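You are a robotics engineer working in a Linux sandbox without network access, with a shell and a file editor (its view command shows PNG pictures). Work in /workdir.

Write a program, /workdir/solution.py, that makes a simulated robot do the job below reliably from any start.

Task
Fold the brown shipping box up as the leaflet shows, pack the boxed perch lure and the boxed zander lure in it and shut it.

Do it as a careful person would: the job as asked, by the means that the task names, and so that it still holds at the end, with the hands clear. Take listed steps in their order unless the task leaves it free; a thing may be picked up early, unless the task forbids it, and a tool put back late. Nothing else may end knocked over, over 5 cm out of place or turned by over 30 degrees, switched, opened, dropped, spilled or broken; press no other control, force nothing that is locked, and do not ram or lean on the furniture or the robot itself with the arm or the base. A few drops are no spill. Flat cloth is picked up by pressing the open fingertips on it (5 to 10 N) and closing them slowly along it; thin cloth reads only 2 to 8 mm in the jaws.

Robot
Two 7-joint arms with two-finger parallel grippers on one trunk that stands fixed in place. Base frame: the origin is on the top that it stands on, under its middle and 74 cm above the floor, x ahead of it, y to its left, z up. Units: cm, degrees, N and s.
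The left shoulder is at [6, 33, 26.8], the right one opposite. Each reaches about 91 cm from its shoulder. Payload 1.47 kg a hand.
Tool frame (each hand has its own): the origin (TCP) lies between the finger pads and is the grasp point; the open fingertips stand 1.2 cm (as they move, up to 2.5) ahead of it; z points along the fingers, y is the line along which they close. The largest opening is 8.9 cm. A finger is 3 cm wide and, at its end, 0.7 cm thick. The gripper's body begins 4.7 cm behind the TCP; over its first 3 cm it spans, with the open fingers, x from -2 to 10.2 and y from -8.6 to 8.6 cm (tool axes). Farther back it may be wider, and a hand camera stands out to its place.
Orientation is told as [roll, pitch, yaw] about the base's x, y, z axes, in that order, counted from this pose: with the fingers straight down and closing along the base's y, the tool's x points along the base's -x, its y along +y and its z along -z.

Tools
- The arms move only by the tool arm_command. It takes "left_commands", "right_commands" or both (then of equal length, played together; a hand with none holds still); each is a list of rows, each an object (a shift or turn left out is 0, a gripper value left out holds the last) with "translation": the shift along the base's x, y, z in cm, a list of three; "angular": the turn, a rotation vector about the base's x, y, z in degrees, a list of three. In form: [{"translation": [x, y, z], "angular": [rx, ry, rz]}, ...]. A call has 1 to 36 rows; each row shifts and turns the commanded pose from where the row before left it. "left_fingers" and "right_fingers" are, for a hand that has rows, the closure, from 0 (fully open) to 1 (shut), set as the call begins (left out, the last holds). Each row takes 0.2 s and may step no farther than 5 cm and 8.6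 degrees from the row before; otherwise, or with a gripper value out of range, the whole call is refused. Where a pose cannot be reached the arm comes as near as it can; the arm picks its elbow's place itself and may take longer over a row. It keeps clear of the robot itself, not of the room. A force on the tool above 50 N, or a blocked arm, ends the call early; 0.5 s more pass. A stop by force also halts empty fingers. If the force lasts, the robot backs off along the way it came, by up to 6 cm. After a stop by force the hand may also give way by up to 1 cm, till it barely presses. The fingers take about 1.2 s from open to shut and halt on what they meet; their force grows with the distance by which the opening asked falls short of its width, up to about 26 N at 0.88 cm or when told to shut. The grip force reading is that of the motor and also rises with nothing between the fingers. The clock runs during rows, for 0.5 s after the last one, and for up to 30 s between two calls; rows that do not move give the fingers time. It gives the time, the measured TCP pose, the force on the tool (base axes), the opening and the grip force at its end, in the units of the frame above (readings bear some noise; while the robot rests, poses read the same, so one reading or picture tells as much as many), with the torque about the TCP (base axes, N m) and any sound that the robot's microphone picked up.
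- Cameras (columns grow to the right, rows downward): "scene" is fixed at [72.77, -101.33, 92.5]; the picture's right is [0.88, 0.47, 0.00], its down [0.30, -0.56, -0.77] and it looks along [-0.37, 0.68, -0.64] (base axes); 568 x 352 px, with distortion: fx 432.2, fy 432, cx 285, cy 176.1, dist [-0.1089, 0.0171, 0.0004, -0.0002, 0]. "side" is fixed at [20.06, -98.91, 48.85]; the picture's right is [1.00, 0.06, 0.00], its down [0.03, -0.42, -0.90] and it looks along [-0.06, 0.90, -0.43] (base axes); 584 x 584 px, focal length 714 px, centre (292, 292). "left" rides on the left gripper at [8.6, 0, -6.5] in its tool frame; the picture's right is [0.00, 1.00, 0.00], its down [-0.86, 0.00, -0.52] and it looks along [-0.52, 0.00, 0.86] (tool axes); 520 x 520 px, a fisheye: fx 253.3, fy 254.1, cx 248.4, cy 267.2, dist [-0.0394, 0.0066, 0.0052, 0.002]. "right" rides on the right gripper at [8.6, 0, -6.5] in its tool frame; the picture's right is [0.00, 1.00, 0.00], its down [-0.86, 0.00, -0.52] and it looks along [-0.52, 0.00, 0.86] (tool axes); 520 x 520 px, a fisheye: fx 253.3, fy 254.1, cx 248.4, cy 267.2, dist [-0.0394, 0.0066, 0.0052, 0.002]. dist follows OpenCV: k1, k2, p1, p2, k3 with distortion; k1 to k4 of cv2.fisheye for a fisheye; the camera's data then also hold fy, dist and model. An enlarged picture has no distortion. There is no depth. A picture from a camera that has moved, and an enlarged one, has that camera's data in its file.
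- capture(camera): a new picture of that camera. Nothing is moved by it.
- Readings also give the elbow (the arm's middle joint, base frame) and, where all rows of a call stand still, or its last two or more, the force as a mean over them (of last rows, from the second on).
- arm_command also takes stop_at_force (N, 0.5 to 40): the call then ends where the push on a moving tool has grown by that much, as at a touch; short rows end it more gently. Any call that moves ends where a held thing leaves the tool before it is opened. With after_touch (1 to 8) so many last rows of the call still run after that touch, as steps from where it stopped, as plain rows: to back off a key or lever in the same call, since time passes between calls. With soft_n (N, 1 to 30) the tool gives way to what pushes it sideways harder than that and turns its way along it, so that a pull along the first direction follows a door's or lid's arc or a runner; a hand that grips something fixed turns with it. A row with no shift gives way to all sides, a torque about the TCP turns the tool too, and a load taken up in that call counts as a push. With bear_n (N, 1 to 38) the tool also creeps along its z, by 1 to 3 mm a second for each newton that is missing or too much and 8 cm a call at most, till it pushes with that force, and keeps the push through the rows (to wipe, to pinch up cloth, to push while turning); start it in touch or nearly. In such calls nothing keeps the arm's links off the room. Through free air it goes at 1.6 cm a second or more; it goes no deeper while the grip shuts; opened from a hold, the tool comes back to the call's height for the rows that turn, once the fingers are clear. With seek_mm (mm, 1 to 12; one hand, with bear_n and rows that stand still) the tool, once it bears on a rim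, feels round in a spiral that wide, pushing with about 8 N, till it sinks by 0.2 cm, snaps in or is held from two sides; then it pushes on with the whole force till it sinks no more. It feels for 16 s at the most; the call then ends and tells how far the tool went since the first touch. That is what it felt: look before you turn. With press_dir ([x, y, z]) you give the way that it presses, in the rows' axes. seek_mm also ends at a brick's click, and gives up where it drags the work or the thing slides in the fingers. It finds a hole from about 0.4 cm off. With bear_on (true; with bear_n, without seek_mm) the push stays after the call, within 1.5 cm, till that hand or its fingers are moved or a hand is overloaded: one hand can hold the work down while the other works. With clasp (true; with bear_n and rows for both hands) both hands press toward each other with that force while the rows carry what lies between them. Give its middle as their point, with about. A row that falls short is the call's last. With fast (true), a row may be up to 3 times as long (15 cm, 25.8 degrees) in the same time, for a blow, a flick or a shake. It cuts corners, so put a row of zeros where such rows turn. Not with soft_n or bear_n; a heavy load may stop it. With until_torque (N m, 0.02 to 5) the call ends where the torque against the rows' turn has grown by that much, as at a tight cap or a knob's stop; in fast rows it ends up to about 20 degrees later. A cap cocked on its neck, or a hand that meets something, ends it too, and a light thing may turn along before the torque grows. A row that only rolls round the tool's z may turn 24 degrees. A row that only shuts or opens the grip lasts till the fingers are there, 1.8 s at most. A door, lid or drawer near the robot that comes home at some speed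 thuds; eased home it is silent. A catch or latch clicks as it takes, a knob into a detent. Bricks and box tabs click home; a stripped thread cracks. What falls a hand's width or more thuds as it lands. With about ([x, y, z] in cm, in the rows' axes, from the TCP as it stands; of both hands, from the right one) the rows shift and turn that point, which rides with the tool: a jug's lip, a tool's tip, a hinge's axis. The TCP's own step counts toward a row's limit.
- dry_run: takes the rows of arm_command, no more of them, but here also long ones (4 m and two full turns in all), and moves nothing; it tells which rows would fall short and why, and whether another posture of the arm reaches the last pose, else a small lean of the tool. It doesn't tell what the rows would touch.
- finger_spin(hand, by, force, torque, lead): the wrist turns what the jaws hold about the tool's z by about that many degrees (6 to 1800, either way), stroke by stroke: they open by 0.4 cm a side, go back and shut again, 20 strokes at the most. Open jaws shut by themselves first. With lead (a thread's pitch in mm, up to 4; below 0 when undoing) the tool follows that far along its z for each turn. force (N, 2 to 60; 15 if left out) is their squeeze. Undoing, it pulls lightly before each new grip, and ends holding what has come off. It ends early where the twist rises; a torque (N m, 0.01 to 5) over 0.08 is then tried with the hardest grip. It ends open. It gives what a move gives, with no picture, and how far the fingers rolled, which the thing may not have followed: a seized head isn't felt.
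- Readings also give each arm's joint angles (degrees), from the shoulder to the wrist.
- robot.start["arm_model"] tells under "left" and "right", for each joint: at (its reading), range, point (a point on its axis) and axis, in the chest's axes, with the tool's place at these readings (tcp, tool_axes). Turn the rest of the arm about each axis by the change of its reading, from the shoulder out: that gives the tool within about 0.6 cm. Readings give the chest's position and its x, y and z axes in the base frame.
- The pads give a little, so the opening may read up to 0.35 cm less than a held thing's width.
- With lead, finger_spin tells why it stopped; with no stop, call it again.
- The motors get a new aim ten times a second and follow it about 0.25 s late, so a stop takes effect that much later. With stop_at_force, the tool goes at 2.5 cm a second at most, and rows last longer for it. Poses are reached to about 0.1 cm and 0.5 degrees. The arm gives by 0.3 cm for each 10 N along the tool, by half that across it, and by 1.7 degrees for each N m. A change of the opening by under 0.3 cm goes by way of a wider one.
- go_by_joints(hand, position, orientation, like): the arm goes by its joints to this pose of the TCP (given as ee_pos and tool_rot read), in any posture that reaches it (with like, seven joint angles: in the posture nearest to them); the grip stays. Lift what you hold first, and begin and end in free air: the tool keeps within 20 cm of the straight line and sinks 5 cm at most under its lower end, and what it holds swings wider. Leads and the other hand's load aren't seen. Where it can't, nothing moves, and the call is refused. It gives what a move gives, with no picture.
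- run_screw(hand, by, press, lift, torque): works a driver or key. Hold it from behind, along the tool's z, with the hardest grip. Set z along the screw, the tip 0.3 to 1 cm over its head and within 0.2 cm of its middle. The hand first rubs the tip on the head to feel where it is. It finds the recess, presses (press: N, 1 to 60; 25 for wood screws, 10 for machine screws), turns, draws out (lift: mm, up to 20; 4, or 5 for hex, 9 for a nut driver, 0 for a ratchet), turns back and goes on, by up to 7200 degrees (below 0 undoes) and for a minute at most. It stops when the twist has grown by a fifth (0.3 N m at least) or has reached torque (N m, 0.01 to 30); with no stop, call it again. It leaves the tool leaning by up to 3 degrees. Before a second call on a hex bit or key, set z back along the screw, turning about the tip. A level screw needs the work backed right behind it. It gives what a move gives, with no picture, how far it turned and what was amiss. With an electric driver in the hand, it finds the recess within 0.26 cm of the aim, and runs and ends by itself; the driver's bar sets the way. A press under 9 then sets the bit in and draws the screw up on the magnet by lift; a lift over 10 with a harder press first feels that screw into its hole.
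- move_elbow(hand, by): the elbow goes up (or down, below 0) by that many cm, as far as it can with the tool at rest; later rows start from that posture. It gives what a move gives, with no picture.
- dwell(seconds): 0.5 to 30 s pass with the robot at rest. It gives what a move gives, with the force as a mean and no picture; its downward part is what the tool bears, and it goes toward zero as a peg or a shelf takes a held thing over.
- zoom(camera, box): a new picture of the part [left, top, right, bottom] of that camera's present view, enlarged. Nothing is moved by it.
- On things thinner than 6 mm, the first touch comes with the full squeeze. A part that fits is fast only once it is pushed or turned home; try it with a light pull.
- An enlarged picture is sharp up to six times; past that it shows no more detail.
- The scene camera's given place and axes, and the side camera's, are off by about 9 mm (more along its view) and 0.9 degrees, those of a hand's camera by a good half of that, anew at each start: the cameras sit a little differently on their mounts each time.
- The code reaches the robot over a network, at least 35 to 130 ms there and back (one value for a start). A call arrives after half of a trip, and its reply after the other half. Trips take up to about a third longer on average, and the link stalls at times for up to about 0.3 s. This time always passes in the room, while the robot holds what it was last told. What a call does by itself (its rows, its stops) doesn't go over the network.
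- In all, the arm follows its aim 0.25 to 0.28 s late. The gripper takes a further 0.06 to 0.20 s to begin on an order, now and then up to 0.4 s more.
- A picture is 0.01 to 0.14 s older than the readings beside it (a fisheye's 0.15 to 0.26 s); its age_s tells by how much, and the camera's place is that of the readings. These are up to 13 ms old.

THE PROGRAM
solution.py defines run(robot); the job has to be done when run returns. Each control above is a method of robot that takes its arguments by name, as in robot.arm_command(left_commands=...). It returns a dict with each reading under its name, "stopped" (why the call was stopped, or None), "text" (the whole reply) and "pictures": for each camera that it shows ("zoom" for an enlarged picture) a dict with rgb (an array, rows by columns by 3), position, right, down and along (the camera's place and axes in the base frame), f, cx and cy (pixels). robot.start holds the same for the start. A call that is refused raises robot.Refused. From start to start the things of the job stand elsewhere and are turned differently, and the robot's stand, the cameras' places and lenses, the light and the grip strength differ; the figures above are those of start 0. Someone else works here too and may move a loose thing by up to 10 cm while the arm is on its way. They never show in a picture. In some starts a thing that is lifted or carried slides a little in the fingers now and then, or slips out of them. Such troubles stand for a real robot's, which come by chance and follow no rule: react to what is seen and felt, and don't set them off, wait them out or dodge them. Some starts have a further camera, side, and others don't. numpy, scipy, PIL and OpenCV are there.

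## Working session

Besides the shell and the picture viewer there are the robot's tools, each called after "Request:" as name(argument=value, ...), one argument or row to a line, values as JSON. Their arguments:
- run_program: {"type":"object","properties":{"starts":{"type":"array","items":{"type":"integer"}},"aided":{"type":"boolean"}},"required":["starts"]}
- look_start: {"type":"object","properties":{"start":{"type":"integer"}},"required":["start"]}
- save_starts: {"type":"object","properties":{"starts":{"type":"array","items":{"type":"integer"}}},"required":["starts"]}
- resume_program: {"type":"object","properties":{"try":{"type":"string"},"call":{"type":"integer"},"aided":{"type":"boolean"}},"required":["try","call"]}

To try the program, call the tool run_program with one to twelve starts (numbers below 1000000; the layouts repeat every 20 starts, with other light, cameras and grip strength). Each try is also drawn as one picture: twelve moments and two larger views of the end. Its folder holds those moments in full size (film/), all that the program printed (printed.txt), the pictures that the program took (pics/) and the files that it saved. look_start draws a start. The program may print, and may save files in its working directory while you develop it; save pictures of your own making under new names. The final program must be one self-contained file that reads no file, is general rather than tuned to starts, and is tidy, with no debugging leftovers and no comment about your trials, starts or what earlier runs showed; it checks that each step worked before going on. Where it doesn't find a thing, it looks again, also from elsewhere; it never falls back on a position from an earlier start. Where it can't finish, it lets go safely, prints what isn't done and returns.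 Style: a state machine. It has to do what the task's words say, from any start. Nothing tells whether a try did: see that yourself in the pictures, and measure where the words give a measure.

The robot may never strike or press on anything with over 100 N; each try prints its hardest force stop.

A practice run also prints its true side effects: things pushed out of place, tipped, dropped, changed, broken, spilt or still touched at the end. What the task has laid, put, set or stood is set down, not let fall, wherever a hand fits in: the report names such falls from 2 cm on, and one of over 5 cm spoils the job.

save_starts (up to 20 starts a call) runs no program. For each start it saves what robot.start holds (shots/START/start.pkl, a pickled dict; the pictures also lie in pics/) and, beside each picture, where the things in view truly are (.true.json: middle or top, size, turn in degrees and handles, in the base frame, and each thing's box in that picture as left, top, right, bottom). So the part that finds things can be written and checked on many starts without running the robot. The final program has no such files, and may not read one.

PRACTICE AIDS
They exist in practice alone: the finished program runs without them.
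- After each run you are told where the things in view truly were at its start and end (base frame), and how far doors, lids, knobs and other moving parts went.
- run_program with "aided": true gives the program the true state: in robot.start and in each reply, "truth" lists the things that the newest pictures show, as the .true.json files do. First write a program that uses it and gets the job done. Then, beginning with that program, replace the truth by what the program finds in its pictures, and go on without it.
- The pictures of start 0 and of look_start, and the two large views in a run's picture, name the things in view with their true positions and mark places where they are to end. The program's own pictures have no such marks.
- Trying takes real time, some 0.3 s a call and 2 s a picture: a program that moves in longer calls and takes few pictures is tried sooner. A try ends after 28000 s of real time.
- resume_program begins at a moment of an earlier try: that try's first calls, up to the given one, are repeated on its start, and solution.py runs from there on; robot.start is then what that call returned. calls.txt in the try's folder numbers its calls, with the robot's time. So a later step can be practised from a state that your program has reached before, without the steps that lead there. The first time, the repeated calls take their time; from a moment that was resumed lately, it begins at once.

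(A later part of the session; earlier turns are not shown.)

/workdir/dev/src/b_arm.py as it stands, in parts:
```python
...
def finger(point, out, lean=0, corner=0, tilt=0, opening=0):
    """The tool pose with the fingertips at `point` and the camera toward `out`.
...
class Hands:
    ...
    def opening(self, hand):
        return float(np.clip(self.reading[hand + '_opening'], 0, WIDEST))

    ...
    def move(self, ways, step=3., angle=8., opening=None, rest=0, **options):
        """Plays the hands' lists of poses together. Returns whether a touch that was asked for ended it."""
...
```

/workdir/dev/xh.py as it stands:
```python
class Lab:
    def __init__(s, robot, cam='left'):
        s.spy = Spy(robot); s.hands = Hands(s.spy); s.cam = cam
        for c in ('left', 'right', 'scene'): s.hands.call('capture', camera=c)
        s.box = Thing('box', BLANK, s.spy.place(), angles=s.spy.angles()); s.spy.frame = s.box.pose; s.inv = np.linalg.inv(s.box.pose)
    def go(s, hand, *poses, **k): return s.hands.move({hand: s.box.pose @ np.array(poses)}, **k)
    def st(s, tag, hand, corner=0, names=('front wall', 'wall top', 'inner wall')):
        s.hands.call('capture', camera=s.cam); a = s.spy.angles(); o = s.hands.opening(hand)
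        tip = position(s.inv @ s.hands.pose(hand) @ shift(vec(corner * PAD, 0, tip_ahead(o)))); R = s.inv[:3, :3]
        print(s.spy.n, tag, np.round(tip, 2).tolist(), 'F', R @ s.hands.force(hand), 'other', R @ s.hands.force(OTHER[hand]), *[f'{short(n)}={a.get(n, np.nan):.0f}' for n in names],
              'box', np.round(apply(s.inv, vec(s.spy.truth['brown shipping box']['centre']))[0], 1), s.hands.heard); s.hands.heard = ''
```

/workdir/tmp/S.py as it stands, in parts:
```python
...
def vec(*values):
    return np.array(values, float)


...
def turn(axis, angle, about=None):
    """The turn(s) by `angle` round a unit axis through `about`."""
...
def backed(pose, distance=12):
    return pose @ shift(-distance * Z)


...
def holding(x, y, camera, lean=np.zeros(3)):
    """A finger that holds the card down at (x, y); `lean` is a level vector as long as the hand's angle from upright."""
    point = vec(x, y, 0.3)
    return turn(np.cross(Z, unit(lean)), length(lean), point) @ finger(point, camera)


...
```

```bash
cd /workdir/dev; sed -n 1,66p src/b_arm.py; sed -n 140,322p src/h_planner.py; cat g1.py
```

```text
# ---------------------------------------------------------------- the robot's shape and reach

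SIDE = {'left': 1, 'right': -1}
OTHER = {'left': 'right', 'right': 'left'}
SHOULDER = {hand: vec(6, 33 * side, 26.8) for hand, side in SIDE.items()}
LINKS = vec((0, 0, 0), (0, 0, 29.3), (5.25, 0, 0), (-7.75, 0, 34.25), (0, 0, 0), (-7.6, 0, 9.7), (0, 0, 15))
LOWEST_JOINTS = vec(-170, -110, -170, 55, -170, -90, -170)
HIGHEST_JOINTS = vec(170, 110, 170, 166, 170, 150, 170)
FINGERS_DOWN = np.diag([-1., 1, -1, 1])
WIDEST = 8.9
PAD = 1.55

# Balls that cover the left arm, whose mirror image is the right: (frame, x, y, z, radius).
# Frames 0 to 6 ride on the joints, 7 is the tool.
BALLS = vec((1, 0, 0, 0, 6.5), (1, 0, -8, 0, 5.2), (1, 0, -8, 10, 4.8), (1, 0, 0, 14, 5.8), (1, 0, 0, 26, 5.5),
            (3, 0, 6, 0, 5.2), (3, 0, -0.5, 0, 5.2), (3, -6.5, 6.5, 8, 4.6), (3, -7.7, 0, 13, 5.5),
            (4, 0, 0, -11, 5.5), (4, 0, 3, 0, 4.5), (4, 0, -3, 0, 4.5), (5, -7.6, 0, 0, 4.5), (5, -7.6, 0, 6, 4.2),
            (7, 0, 0, -15, 4), (7, 0, 2, -11, 3.4), (7, 0, -2, -11, 3.4), (7, 0, 3, -6, 2.8), (7, 0, -3, -6, 2.8),
            (7, -4.4, 0, -10.1, 2.2), (7, 9.2, 0, -8.3, 2.4), (7, 0, 0, -2.5, 2.2), (7, 0, 0, 0.8, 1.7))
BALL_FRAME, RADIUS = BALLS[:, 0].astype(int), BALLS[:, 4]
UPPER_ARM, LOWER_ARM, WRIST_AND_HAND, HAND = slice(0, 5), slice(5, None), slice(10, None), slice(14, None)

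# The parts of the robot that never move: (one end, other end, radius).
STAND = [(vec(0, 0, -5), vec(0, 0, 4), 5), (vec(-10, 0, 10), vec(5, 0, 10), 3.2), (vec(0, 0, 10), vec(0, 0, 120), 2),
         (vec(6, 33, -5), vec(6, 33, 18), 6), (vec(6, -33, -5), vec(6, -33, 18), 6)]


def tip_ahead(opening):
    """How far the fingertips stand ahead of the TCP, from the fingers' linkage."""
    angle = math.acos((opening / 2 - 0.9) / 5.5) - math.atan2(4.204, 3.547)
    return 3.547 * math.sin(angle) + 4.204 * math.cos(angle) - 2.99


def finger(point, out, lean=0, corner=0, tilt=0, opening=0):
    """The tool pose with the fingertips at `point` and the camera toward `out`.

    The hand leans toward `out` by `lean` and is tilted round `out` by `tilt`, which leaves the lower tip at that height;
    `corner` picks the pad's edge that is at the point: -1 away from the camera, 1 toward it.
    """
    pose = np.eye(4)
    pose[:3, :3] = np.column_stack([out, np.cross(-Z, out), -Z])
    tip = vec(corner * PAD, 0, tip_ahead(opening))
    rise = (opening / 2 + 0.68) * abs(cos_sin(tilt)[1])
    return shift(point + rise * Z) @ turn(out, tilt) @ turn(np.cross(Z, out), lean) @ pose @ shift(-tip)


def arm_frames(hand, joints):
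    pose, frames = shift(SHOULDER[hand]), []
    for j, link in enumerate(LINKS):
        pose = pose @ turn(Y if j % 2 else -SIDE[hand] * Z, joints[..., j])
        frames.append(pose)
        pose = pose @ shift(link)
    return np.stack(frames + [pose @ turn(Z, 180)], -3)


def tool_pose(hand, joints):
    return arm_frames(hand, joints)[..., 7, :, :]


def arm_balls(hand, joints):
    frames = arm_frames(hand, joints)[..., BALL_FRAME, :3, :]
    return dot(frames[..., :3], BALLS[:, None, 1:4] * (1, SIDE[hand], 1)) + frames[..., 3]


def jaw_balls(tool, opening):
    """The middles of balls of radius 2 that cover the open fingers and their knuckles."""
    def plan(self, step, box, needed=0.):
        return self.cast(step.recipes, box, step.hands, needed) if self.suits(step, box, box.place) else None

    def straight_pick(self, step, lure, box):
        """A plan to pick a lure up such that the hand can go on to set it into the box."""
        loaded = {hand: [plan.joints[0] for recipe in step.recipes for plan in self.plans(recipe, box, [hand], 0.4)] for hand in SIDE}
        return self.cast(either_way(pick_case, grip=GRIPS[0]), lure, [hand for hand in SIDE if loaded[hand]], 0.8, loaded)

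    def awkward_pick(self, step, lure, box):
        """A plan to pick a lure up by any grip and a spot to set it down on, from where it can go straight into the box."""
        spots = list(itertools.islice((spot for spot in self.free_spots(lure, box)[:200] if self.straight_pick(step, spot, box)), 25))
        for needed, grip, hand in itertools.product((0.8, 0), GRIPS, SIDE):
            picks = either_way(pick_case, grip=grip)
            for spot in spots if self.cast(picks, lure, [hand], needed) else ():
                puts = [plan.joints[0] for recipe in either_way(put_case, grip=grip) for plan in self.plans(recipe, spot, [hand], needed + 0.2)]
                plan = puts and self.cast(picks, lure, [hand], needed, {hand: puts})
                if plan:
                    return plan, spot
        return None, None

    def free_spots(self, lure, box):
        """The lure at places on the bare table, first those that have room round them and are near the box."""
        places = block(range(14, 50, 4), range(-48, 49, 4), range(0, 180, 45))
        outline = apply(placed(places), block((-8, -4, 0, 4, 8), (-7, 0, 7), [0]))
        others = [signed_distance(box.footprint()), self.room.low, self.room.tall - 4, self.room.walls, self.posts - 2, -self.room.off_table + 3]
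        room = on_map(np.min(others, 0), outline).min(1)
        cost = length((places - box.place)[:, :2]) + length((places - lure.place)[:, :2]) / 2 - 4 * np.minimum(room, 4)
        return [replace(lure, place=places[n], level=0) for n in np.argsort(cost) if room[n] > 0.5]

    def tracks(self, hand, way, picking, needed, loaded=None):
        """The first postures from which a hand gets through a way (or stands by), each with its balls along it and a merit."""
        joints = self.parking(hand) if way is None else postures(hand, way[0])
        shunned = np.reshape([posture for arm, posture in self.shunned if arm == hand], (-1, 7))
        joints = joints[(self.arm_room(hand, joints)[0] > needed) & (length(joints[:, None] - shunned) > 12).all(1)]
        if loaded and len(joints):
            joints = joints[stays_level(hand, joints, loaded)]
        if not len(joints):
            return []
        joints = joints[:, None] if way is None else follow(hand, joints, way)
        room, balls = self.arm_room(hand, joints, picking)
        room, first = np.minimum(room, steadiness(joints)).min(1), joints[:, 0]
        room = np.minimum(room, np.where(first[:, 5] > 0, 3, FLIPPED))
        merit = room - (first[:, 5] < 0) - length(first - self.hands.joints(hand)) / 200
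        return list(zip(first[room > needed], balls[room > needed], merit[room > needed]))

    def sweep(self, hand, way, poses):
        """Roughly, for each style of posture and each pose of the box: the room that an arm has on a way, and its balls."""
        style, pose = np.indices((len(self.STYLES), len(poses))).reshape(2, -1)
        room, live = np.where(self.STYLES[style, 1] > 0, 3, FLIPPED), np.arange(len(pose))
        balls, before = np.zeros((len(pose), len(way), len(BALLS), 3), np.float32), np.full((len(pose), 7), np.nan)
        for n, tool in enumerate(way):
            if n and np.allclose(tool, way[n - 1]):
                balls[live, n] = balls[live, n - 1]
                continue
            joints = joints_for(hand, poses[pose[live]] @ tool, *self.STYLES[style[live]].T)
            steady = ~(np.abs(joints - before[live]) > 90).any(1)
            before[live], room[live] = joints, np.min([room[live], joint_room(joints) * steady, steadiness(joints)], 0)
            live = live[room[live] > ENOUGH]
            own, balls[live, n] = self.arm_room(hand, before[live])
            room[live] = np.minimum(room[live], own)
            live = live[room[live] > ENOUGH]
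        return room.reshape(len(self.STYLES), -1), balls.reshape(len(self.STYLES), len(poses), *balls.shape[1:])

    def estimate(self, name, recipes, box, numbers, workers=tuple(SIDE)):
        """Roughly, the room (up to 3 cm) that the best of the recipes leaves with the box at these places of the grid."""
        known = self.known.setdefault((name, *workers), np.full(len(self.places), np.nan))
        new = numbers[np.isnan(known[numbers])]
        best, poses = np.full(len(new), ENOUGH), placed(self.places[new])
        for recipe, worker in itertools.product(recipes if len(new) else [], workers):
            rehearsal = rehearse(recipe, box)
            ways = thinned(rehearsal.moments, 7, 25).swapaxes(0, 1)
            room, live, balls = self.support(poses, rehearsal.spots)[None], np.arange(len(new)), None
            for hand, way in list(zip((worker, OTHER[worker]), ways))[::-1]:
                hopeful = (room.max(0) > best[live]) & (best[live] < 2)
                room, live, others = room[:, hopeful], live[hopeful], None if balls is None else balls[:, hopeful]
                if not len(live):
                    break
                own, balls = self.sweep(hand, way, poses[live])
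                room = np.minimum(room[:, None], own)
                if others is not None:
                    a, b, n = np.nonzero(room > best[live])
                    room[a, b, n] = np.minimum(room[a, b, n], mutual_room(others[a, n], balls[b, n], True).min(-1))
                room = room.max(0)
            best[live] = np.maximum(best[live], room.max(0))
        known[new] = best * (best > ENOUGH)
        return known[numbers]

    def box_room(self, box, places):
        """How clear the box is of everything at each place, and how far its flat parts reach under the robot's feet."""
        local, poses = box.shape.surface(box.angles, 3.5)[0], placed(places)
        points, now = apply(poses, local), apply(box.pose, local)
        posts = on_map(self.posts, points)
        room = np.minimum(on_map(np.minimum(self.room.tall, self.room.low), points) - 1.5, np.where(local[:, 2] > 1, posts - 2, 9))
        room = np.minimum(room, on_map(self.room.walls, points) - min(on_map(self.room.walls, now).min(), 2)).min(1)
        return np.minimum(room, self.support(poses, [(0, 7, 0), (-3, -2, 0), (3, -2, 0)]) - 1), np.maximum(0.5 - posts.min(1), 0)

    def suits(self, step, box, places):
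        """Whether at each place the step has not failed twice and the panels that it raises are free of the robot's feet.

        The open lid must also leave a hand room at the board.
        """
        before, after = (BLANK.surface(angles, 3.5)[0] for angles in (box.angles, {**box.angles, **step.leaves}))
        raised = np.concatenate([before, after])[np.tile(length(after - before) > 1, 2)]
        free = on_map(self.posts, apply(placed(places), raised)).min(-1, initial=9) > 1
        if step.lure:
            free &= on_map(self.room.low, apply(placed(places), before[before[:, 2] > 5])).min(-1) > 3.5
        near = [(length((places - place)[..., :2]) < radius) & (np.abs(wrap((places - place)[..., 2])) < 4 * radius)
                for name, place, radius in self.failed if name == step.name]
        return free & (np.sum(near, 0) < 2)

    def gains(self, stages, box, numbers, needed):
        """For these places of the grid, how many of the next steps seem to fit there, with a little extra for spare room."""
        gain, live = np.zeros(len(numbers)), np.arange(len(numbers))
        for stage in stages:
            rooms = np.zeros((len(stage), len(live)))
            for room, step in zip(rooms, stage):
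                suited = self.suits(step, box, self.places[numbers[live]])
                room[suited] = self.estimate(step.name, step.recipes, box, numbers[live[suited]], step.hands)
            gain[live] += ((rooms > needed) * (0.55 + 0.15 * rooms)).sum(0)
            live = live[(rooms > needed).all(0)]
            box = box.changed(**{panel: angle for step in stage for panel, angle in step.leaves.items()})
            if not len(live):
                break
        return gain

    def relocation(self, stages, box, needed):
        """A plan that takes the box toward a place with room for the next steps, where it leaves it and whether that is the goal."""
        grips = {panel: [finger(vec(x, y, 3.1), way * along) for way in (1, -1)] for panel, x, y, along in
                 (('inner wall', 0, -6.3, X), ('right side', 9.4, 0, Y), ('left side', -9.4, 0, Y)) if 75 < box.angles.get(panel, 0) < 105}
        if not grips and np.abs(wrap(self.places[:, 2] - box.place[2])).min() > 2:
            self.lay_grid(box.place[2])
        places = self.places
        start = np.argmin(length(wrap(places - box.place)))
        room, under = self.box_room(box, places)
        passable = room > min(room[start], 0) - 0.3
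        if grips:
            passable[passable] = np.max([self.estimate(panel, [partial(stand_by, pose=grip) for grip in poses], box, np.flatnonzero(passable))
                                         for panel, poses in grips.items()], 0) > 0
        else:
            passable &= places[:, 2] == places[start, 2]
        toll = 1 + np.maximum(3 - room, 0) ** 2 / 2 + under
        passable[start] = True
        costs, _ = cheapest_ways(places, np.where(passable, toll, np.inf), start)
        goals = np.flatnonzero(np.isfinite(costs) & (room > 0) & (length(wrap(places - box.place)) > 1))
        gains = self.gains(stages, box, goals, needed + 0.3)
        for goal in goals[np.argsort(0.006 * costs[goals] + 0.3 * under[goals] - gains - 100 * (gains > 0))][:min(40, (gains > 0).sum())]:
            if not any(self.plan(step, box.changed(places[goal]), max(needed, 0.5)) for step in stages[0]):
                continue
            for _ in range(4):
                costs, before = cheapest_ways(places, np.where(passable, toll, np.inf), start)
                if not np.isfinite(costs[goal]):
                    break
                way = [goal]
                while way[0] != start and before[way[0]] != start:
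                    way.insert(0, before[way[0]])
                for count in sorted({math.ceil(min(len(way), 99 if grips else 4) * share) for share in (1, 0.8, 0.6, 0.45, 0.3, 0.15)})[::-1]:
                    plan = self.cast(self.shoves(box, places[way[:count]], grips), box)
                    if plan:
                        return plan, places[way[count - 1]], count == len(way)
                passable[way[0]] = way[0] == start
        return None

    @staticmethod
    def shoves(box, places, grips):
        """The recipes that take the box through these places."""
        way = np.linalg.inv(box.pose) @ placed(places)
        if grips:
            return [partial(slide_box, grip=grip, way=way) for poses in grips.values() for grip in poses]
        offset = position(way[-1])
        return [partial(drag_blank, press=finger(vec(x, y, 0.3) - offset * (1 / DRAG_SHARE - 1) / 2, out), offset=offset)
                for x, y in ((0, 0), (0, 10), (0, -10), (9, 0), (-9, 0), (0, 19)) for out in (X, Y, -X, -Y)]


def cheapest_ways(places, toll, start):
    """Dijkstra's search over a grid of places that wraps round in yaw; a toll per place weighs the way through it."""
    shape = [len(np.unique(axis)) for axis in places.T]
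    numbers = np.pad(np.arange(len(places)).reshape(shape), ((1, 1), (1, 1), (0, 0)), mode='edge')
    here = np.arange(len(places))
    pairs = np.unique(np.concatenate([np.column_stack([here, np.roll(numbers, step, (0, 1, 2))[1:-1, 1:-1].ravel()])
                                      for step in itertools.product((-1, 0, 1), repeat=3)]), axis=0)
    a, b = pairs[np.isfinite(toll[pairs]).all(1) & (pairs[:, 0] != pairs[:, 1])].T
    weights = length(wrap(places[a] - places[b]) * (1, 1, 0.2)) * (toll[a] + toll[b]) / 2
    return dijkstra(sparse.csr_matrix((weights, (a, b)), (len(places),) * 2), indices=start, return_predecessors=True)
from offline import *
import glob,re,collections
np.set_printoptions(precision=1,suppress=True,linewidth=160)
used=collections.Counter()
for f in glob.glob('/workdir/runs/05[3-9]*/log.txt')+glob.glob('/workdir/runs/0[6-9]*/log.txt'):
    for l in open(f):
        m=re.search(r'PLAY \w+ (.*) \[(\d+)\] ',l)
        if m: used[m[1],int(m[2])]+=1
B=np.vstack([BALLS[HAND][:,1:],[(4.5,0,-8.5,2)]]); names=['wrist','b1','b2','k1','k2','rear','cam','link','tip','brk']
box=Thing('box',BLANK,np.zeros(3))
def gaps(poses,angles):
    pts=BLANK.surface(angles,0.7)[0]; c=apply(poses,B[:,:3]); d=cKDTree(pts).query(c)[0]-B[:,3]-.15; return d.min(0)
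for stage in stages():
    for step in stage:
        if step.lure: continue
        a0=dict(box.angles); a1={**a0,**step.leaves}
        peak={**a1,**{p:{'back wall':88}.get(p,150) for p in step.limits if p in('back wall','flap') or 'side' in p or 'wing' in p or 'ear' in p}} if step.name!='shut the lid' else a1
        if 'front' in step.name and 'ear' not in step.name: mid=[{**a0,'front wall':w} for w in (30,60,90)]+[{**a0,'front wall':90,'wall top':c/2,'inner wall':c/2} for c in range(20,181,20)]
        else: mid=[{k:a0.get(k,0)*(1-t)+peak[k]*t for k in peak} for t in np.linspace(0,1,10)]
        for i,r in enumerate(step.recipes):
            if 'left' in step.name and 0: continue
            R=rehearse(r,box); M=R.moments
            if step.name=='shut the lid': continue
            low=M[:,1,2,3]<M[:,1,2,3].min()+.3
            h=np.min([gaps(M[low,1][:1],m) for m in mid],0); h[-3:-1]=9
            hb=gaps(M[:,1],a0); hb[-3:-1]=9; h=np.minimum(h,hb)
            cw,ch=apply(M[:,0],B[:,:3]),apply(M[:,1],B[:,:3]); mut=length(cw[:,:,None]-ch[:,None])-B[:,3,None]-B[:,3]; k=np.unravel_index(mut.argmin(),mut.shape)
            print(f'{step.name:30s}[{i}] used {used[step.name,i]:2d} holder-box {h.min():5.1f} {names[h.argmin()]:5s} hands {mut.min():5.1f} {names[k[1]]}/{names[k[2]]}')
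    box=box.changed(**{p:a for s in stage for p,a in s.leaves.items()})
```

```bash
cd /workdir/dev; cat > x4.py <<'E'
def run(robot):
    L = Lab(robot, 'right'); h = 'left'; o = 'right'; u = 1; way = -1
    def jaws(r, z, lean, width=4.2):
        return turn(X, lean, vec(u, -6.65 - r, z)) @ finger(vec(u, width / 2 - 6.65 - r, z), way * X, opening=width)
    L.st('start', h)
    holder = holding(-1.5, 4.3, Y, vec(-6, 18, 0))
    L.go(h, jaws(7, 11, 42), opening={h: 4.2}); L.go(o, backed(holder)); L.go(o, backed(holder, 0.9), step=1, stop_at_force=6)
    L.go(o, backed(holder, -0.6), step=.15, stop_at_force=2); L.hands.move({o: [L.hands.aim[o]]}, bear_n=22, press_dir=[0, 0, -1], rest=7, bear_on=True)
    L.go(h, jaws(7, 4.8, 42), step=1, stop_at_force=6); L.st('low', h)
    for r, z, a in ((3.5, 4.6, 42), (2, 4.45, 42), (0.25, 4.3, 42), (0.2, 3.6, 30), (0.2, 3, 20), (0.2, 2, 10), (0.2, 1.2, 0)):
        L.go(h, jaws(r, z, a), step=.4, angle=3, rest=2); L.st(f'{r},{z},{a} o{L.hands.opening(h):.1f}', h)
    L.hands.move({o: [L.hands.aim[o]]}, bear_n=5, press_dir=[0, 0, -1], rest=4); L.go(o, backed(holder)); L.st('let up', h)
    g = lambda z: finger(vec(u, -6.3, z), way * X)
    L.go(h, g(1), opening={h: 0}, step=.6, rest=6); L.st(f'pinch {L.hands.opening(h)}', h)
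    L.go(h, g(1), opening={h: 3}, rest=4); L.st('open', h)
    L.go(h, g(8)); L.go(h, g(7), opening={h: 0}, rest=3); L.st('over', h)
    L.go(h, g(5.8), step=.15, rest=3); L.st('press', h)
    L.go(h, g(9.5)); L.st('up', h)
E
./build.sh dev/hook.py dev/xh.py dev/x4.py; cat build.sh
```

```text
2214 solution.py
#!/bin/bash
cd /workdir; python3 - "$@" <<'P'
import sys,glob
open('solution.py','w').write('\n\n'.join(open(f).read().strip('\n')+'\n' for f in sorted(glob.glob('dev/src/*.py'))+sys.argv[1:]))
P
python3 -m py_compile solution.py && wc -l solution.py
```

Request:
resume_program(
  try="059_start25",
  call=295,
  aided=true,
)

```text
start 25: the program ran to its end; ended at 666 s after 39 calls; force stops 0; side effects: none; picture: runs/060_start25/film.png
truly, at the start (base frame, cm): brown shipping box middle [9.3, -15.2, 0.2], turned -4.0 degrees; boxed perch lure middle [10.5, -51.1, 1.9], turned -87.0 degrees; brown shipping box inside top [9.3, -15.0, 0.3], turned -4.0 degrees; boxed zander lure middle [19.1, -50.7, 1.9], turned -87.0 degrees; shipping box leaflet middle [52.6, -19.8, 13.3], turned -91.0 degrees; order board middle [18.3, -50.7, 0.6], turned -87.0 degrees; brown shipping box right back ear middle [22.3, -6.8, 0.2], turned to 0.0 degrees (shut 90.0, open 0.0); brown shipping box right lid wing middle [21.7, 3.3, 0.2], turned to 0.0 degrees (shut 90.0, open 0.0); brown shipping box right side middle [21.8, -16.0, 0.2], turned to -0.0 degrees (shut 90.0, open 0.0); boxed roach lure middle [27.7, -50.2, 1.9], turned -87.0 degrees; brown shipping box right front ear middle [21.1, -25.3, 0.2], turned to -0.0 degrees (shut 90.0, open 0.0)
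truly, at the end (base frame, cm): brown shipping box middle [30.8, 5.1, 0.2], turned 155.0 degrees; brown shipping box inside top [30.7, 4.9, 0.3], turned 155.0 degrees; boxed zander lure middle [19.1, -50.7, 1.9], turned -87.0 degrees; brown shipping box wall top middle [33.5, 10.8, 6.4], turned to 69.5 degrees (shut 90.0, open 0.0); brown shipping box inner wall middle [33.4, 10.5, 3.5], turned to 109.2 degrees (shut 90.0, open 0.0); brown shipping box front wall middle [33.7, 11.1, 3.2], turned to 89.9 degrees (shut 90.0, open 0.0); brown shipping box right front ear middle [27.6, 13.6, 3.3], turned to 89.6 degrees (shut 90.0, open 0.0); brown shipping box left front ear middle [39.3, 8.0, 3.2], turned to 89.6 degrees (shut 90.0, open 0.0); brown shipping box left back ear middle [33.8, -3.6, 3.2], turned to 85.6 degrees (shut 90.0, open 0.0); brown shipping box right side middle [22.2, 9.2, 3.2], turned to 88.3 degrees (shut 90.0, open 0.0); brown shipping box right back ear middle [22.0, 1.9, 3.3], turned to 84.0 degrees (shut 90.0, open 0.0); brown shipping box back wall middle [26.6, -3.7, 0.2], turned to 0.0 degrees (shut 90.0, open 0.0); brown shipping box left side middle [39.3, 1.0, 3.2], turned to 90.3 degrees (shut 90.0, open 0.0); brown shipping box lid middle [22.7, -12.0, 0.2], turned to -0.0 degrees (shut 90.0, open 0.0); brown shipping box left lid wing middle [32.6, -17.1, 0.2], turned to 0.3 degrees (shut 90.0, open 0.0); brown shipping box right lid wing middle [12.4, -7.5, 0.2], turned to 0.1 degrees (shut 90.0, open 0.0)
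truly, parts that move: brown shipping box right back ear turns from 90 (shut) to 0 (open) degrees: 0 at the start, -27.9 to 147 on the way, 84 at the end; brown shipping box right lid wing turns from 90 (shut) to 0 (open) degrees: 0 at the start, 0 to 0.1 on the way, 0.1 at the end; brown shipping box right side turns from 90 (shut) to 0 (open) degrees: -0 at the start, -0 to 147.2 on the way, 88.3 at the end; brown shipping box right front ear turns from 90 (shut) to 0 (open) degrees: -0 at the start, -27.9 to 151.8 on the way, 89.6 at the end; brown shipping box lid flap turns from 90 (shut) to 0 (open) degrees: -0 at the start, -0 to -0 on the way, 0 at the end; brown shipping box lid turns from 90 (shut) to 0 (open) degrees: -0 at the start, -0.4 to 0.1 on the way, -0 at the end; brown shipping box back wall turns from 90 (shut) to 0 (open) degrees: -0 at the start, -0.4 to 0.4 on the way, 0 at the end; brown shipping box front wall turns from 90 (shut) to 0 (open) degrees: -0 at the start, -0.1 to 90.4 on the way, 89.9 at the end
4 start [1.75, -6.51, 15.0] F [-0.6  0.7  0. ] other [-0.8 -0.   1. ] fw=43 wt=56 iw=59 box [ 0.  -0.   0.2] 
11 low [0.82, -12.09, 6.11] F [0.4 0.5 0.3] other [ 2.8  4.1 21.3] fw=43 wt=56 iw=59 box [-0.5 -0.3  0.2] 
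13 3.5,4.6,42 o4.2 [0.96, -8.55, 5.96] F [ 0.7  0.6 -0.8] other [ 3.   2.9 21.4] fw=55 wt=54 iw=56 box [-0.5 -0.3  0.2] 
15 2,4.45,42 o4.2 [1.01, -7.16, 5.83] F [-0.6 -1.4  0.3] other [ 3.1  3.4 20.5] fw=68 wt=53 iw=56 box [-0.5 -0.3  0.2] 
17 0.25,4.3,42 o4.3 [0.96, -5.57, 5.62] F [ 1.9 -7.1  2.6] other [ 2.7  3.6 19.6] fw=87 wt=52 iw=56 box [-0.5 -0.3  0.2] 
19 0.2,3.6,30 o4.3 [0.77, -5.22, 4.79] F [ 0.9 -6.   3.3] other [ 4.   2.7 22.8] fw=87 wt=52 iw=56 box [-0.5 -0.3  0.1] 
21 0.2,3,20 o4.3 [0.73, -4.99, 3.93] F [ 0.5 -3.8  3.6] other [ 2.6  1.7 22.2] fw=88 wt=52 iw=70 box [-0.6 -0.2  0.1] 
23 0.2,2,10 o4.3 [0.81, -4.81, 2.48] F [-1.  -2.4  2.1] other [ 2.5  1.5 22.7] fw=89 wt=54 iw=84 box [-0.6 -0.2  0.2] 
25 0.2,1.2,0 o4.4 [0.81, -4.76, 1.29] F [-0.1 -3.2  3.6] other [ 2.7  1.2 22. ] fw=90 wt=58 iw=86 box [-0.6 -0.1  0.2] 
28 let up [0.78, -4.7, 1.11] F [0.8 0.6 0.6] other [0.3 0.  0.1] fw=88 wt=63 iw=83 box [-0.5  0.2  0.2] 
30 pinch 0.92 [0.79, -6.18, 0.93] F [ 0.2 -0.6  0.8] other [-0.1 -0.8  0.1] fw=90 wt=68 iw=112 box [-0.6  0.1  0.3] 
32 open [0.8, -6.18, 0.94] F [-0.1 -0.8  0.1] other [-0.5 -0.3  0. ] fw=90 wt=69 iw=110 box [-0.6  0.1  0.2] 
35 over [0.71, -6.13, 6.98] F [ 0.4 -0.8  0.6] other [-0.4  0.7 -0.1] fw=90 wt=69 iw=110 box [-0.6  0.1  0.2] 
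37 press [0.62, -6.16, 6.51] F [ 5.7 -1.9 18.2] other [ 0.6  1.  -0.3] fw=90 wt=70 iw=109 box [-0.7  0.1  0.2] 
39 up [0.74, -6.23, 9.62] F [ 0.2 -0.8  0.2] other [ 0.  -0.1  0.5] fw=90 wt=70 iw=109 box [-0.7  0.1  0.2]
```

```bash
cd /workdir/dev; cat > x4.py <<'E'
def run(robot):
    L = Lab(robot, 'right'); h = 'left'; o = 'right'; u = 1.5; way = -1
    g = lambda z: finger(vec(u, -6.3, z), way * X)
    L.st('start', h)
    L.go(h, g(1.7), opening={h: 0}, step=.6, rest=6); L.st(f'pinch {L.hands.opening(h)}', h)
    for z in (1.4, 1.1, 0.8, 0.5, 0.2):
        L.go(h, g(z), step=.15, rest=2); L.st(f'down {z} {L.hands.opening(h)}', h)
    L.go(h, g(0.9), opening={h: 3}, rest=4); L.st('open', h)
    L.go(h, g(8)); L.go(h, g(7), opening={h: 0}, rest=3); L.st('over', h)
    L.go(h, g(5.8), step=.15, rest=3); L.st('press', h)
    L.go(h, g(9.5)); L.st('up', h)
E
./build.sh dev/hook.py dev/xh.py dev/x4.py
```

```text
2207 solution.py
```

Request:
resume_program(
  try="060_start25",
  call=323,
  aided=true,
)

```text
start 25: the program ran to its end; ended at 673 s after 25 calls; force stops 0; side effects: none; picture: runs/061_start25/film.png
truly, at the start (base frame, cm): brown shipping box middle [9.3, -15.2, 0.2], turned -4.0 degrees; boxed perch lure middle [10.5, -51.1, 1.9], turned -87.0 degrees; brown shipping box inside top [9.3, -15.0, 0.3], turned -4.0 degrees; boxed zander lure middle [19.1, -50.7, 1.9], turned -87.0 degrees; shipping box leaflet middle [52.6, -19.8, 13.3], turned -91.0 degrees; order board middle [18.3, -50.7, 0.6], turned -87.0 degrees; brown shipping box right back ear middle [22.3, -6.8, 0.2], turned to 0.0 degrees (shut 90.0, open 0.0); brown shipping box right lid wing middle [21.7, 3.3, 0.2], turned to 0.0 degrees (shut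 90.0, open 0.0); brown shipping box right side middle [21.8, -16.0, 0.2], turned to -0.0 degrees (shut 90.0, open 0.0); boxed roach lure middle [27.7, -50.2, 1.9], turned -87.0 degrees; brown shipping box right front ear middle [21.1, -25.3, 0.2], turned to -0.0 degrees (shut 90.0, open 0.0)
truly, at the end (base frame, cm): brown shipping box middle [30.6, 5.0, 0.2], turned 154.0 degrees; brown shipping box inside top [30.5, 4.9, 0.3], turned 154.0 degrees; boxed zander lure middle [19.1, -50.7, 1.9], turned -87.0 degrees; brown shipping box wall top middle [33.4, 10.7, 6.3], turned to 80.3 degrees (shut 90.0, open 0.0); brown shipping box inner wall middle [33.2, 10.4, 3.4], turned to 98.9 degrees (shut 90.0, open 0.0); brown shipping box front wall middle [33.5, 11.0, 3.2], turned to 89.6 degrees (shut 90.0, open 0.0); brown shipping box right front ear middle [27.5, 13.6, 3.3], turned to 89.6 degrees (shut 90.0, open 0.0); brown shipping box left back ear middle [33.6, -3.7, 3.2], turned to 85.5 degrees (shut 90.0, open 0.0); brown shipping box left front ear middle [39.2, 7.9, 3.2], turned to 89.6 degrees (shut 90.0, open 0.0); brown shipping box right side middle [22.1, 9.1, 3.2], turned to 88.7 degrees (shut 90.0, open 0.0); brown shipping box right back ear middle [21.9, 1.9, 3.3], turned to 84.0 degrees (shut 90.0, open 0.0); brown shipping box back wall middle [26.4, -3.8, 0.2], turned to -0.1 degrees (shut 90.0, open 0.0); brown shipping box left side middle [39.1, 0.9, 3.2], turned to 90.2 degrees (shut 90.0, open 0.0); brown shipping box lid middle [22.4, -12.0, 0.2], turned to 0.1 degrees (shut 90.0, open 0.0); brown shipping box left lid wing middle [32.3, -17.2, 0.2], turned to 0.3 degrees (shut 90.0, open 0.0); brown shipping box right lid wing middle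 [12.2, -7.5, 0.2], turned to 0.1 degrees (shut 90.0, open 0.0)
truly, parts that move: brown shipping box right back ear turns from 90 (shut) to 0 (open) degrees: 0 at the start, 0 to 84.2 on the way, 84 at the end; brown shipping box right lid wing turns from 90 (shut) to 0 (open) degrees: 0 at the start, 0 to 0.1 on the way, 0.1 at the end; brown shipping box right side turns from 90 (shut) to 0 (open) degrees: -0 at the start, -0 to 88.7 on the way, 88.7 at the end; brown shipping box right front ear turns from 90 (shut) to 0 (open) degrees: -0 at the start, -0 to 91.4 on the way, 89.6 at the end; brown shipping box inner wall turns from 90 (shut) to 0 (open) degrees: 59.4 at the start, 55.7 to 112.3 on the way, 98.9 at the end; brown shipping box wall top turns from 90 (shut) to 0 (open) degrees: 56.4 at the start, 52 to 80.3 on the way, 80.3 at the end; brown shipping box left back ear turns from 90 (shut) to 0 (open) degrees: 85.1 at the start, 85.1 to 89.4 on the way, 85.5 at the end; brown shipping box front wall turns from 90 (shut) to 0 (open) degrees: 42.6 at the start, 42.6 to 90.1 on the way, 89.6 at the end
4 start [1.34, -4.87, 1.1] F [-0.4  0.8  0.1] other [-0.8 -0.   1.1] fw=88 wt=63 iw=83 box [0.  0.  0.2] 
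6 pinch 0.91 [1.55, -6.26, 1.75] F [-1.   0.4 -0.3] other [-0.4 -0.6  0.4] fw=90 wt=68 iw=112 box [0.2 0.1 0.9] 
8 down 1.4 0.91 [1.52, -6.26, 1.44] F [-0.4 -0.1  0.4] other [ 0.3 -0.6  0. ] fw=90 wt=68 iw=112 box [0.2 0.1 0.6] 
10 down 1.1 0.91 [1.51, -6.28, 1.17] F [ 0.6 -0.1 -0.5] other [ 0.6 -0.1 -1.6] fw=90 wt=68 iw=112 box [0.2 0.1 0.3] 
12 down 0.8 0.91 [1.37, -6.27, 0.99] F [0.4 0.2 2.5] other [ 1.4  0.9 -0.7] fw=90 wt=68 iw=112 box [-0.   0.1  0.2] 
14 down 0.5 0.91 [1.36, -6.26, 0.98] F [ 2.4 -0.5 10.8] other [ 0.6 -0.1 -0.6] fw=90 wt=68 iw=112 box [-0.   0.1  0.2] 
16 down 0.2 0.91 [1.36, -6.27, 0.97] F [ 4.4 -0.1 15.8] other [-0.8  0.4  0.9] fw=90 wt=69 iw=111 box [-0.   0.1  0.2] 
18 open [1.46, -6.37, 0.99] F [0.1 0.8 0.4] other [-0.1  0.3  0.4] fw=90 wt=74 iw=106 box [0.  0.  0.2] 
21 over [1.52, -6.22, 7.12] F [0.2 0.5 1.2] other [-0.4 -0.8  0.4] fw=90 wt=74 iw=106 box [0.  0.  0.2] 
23 press [1.34, -6.18, 6.44] F [ 4.9 -0.9 14.7] other [-0.3 -0.  -0.8] fw=90 wt=80 iw=99 box [-0.   0.1  0.2] click, click
25 up [1.55, -6.21, 9.44] F [-0.5 -0.3 -0.7] other [ 0.5 -0.2  0.1] fw=90 wt=80 iw=99 box [-0.   0.1  0.2]
```

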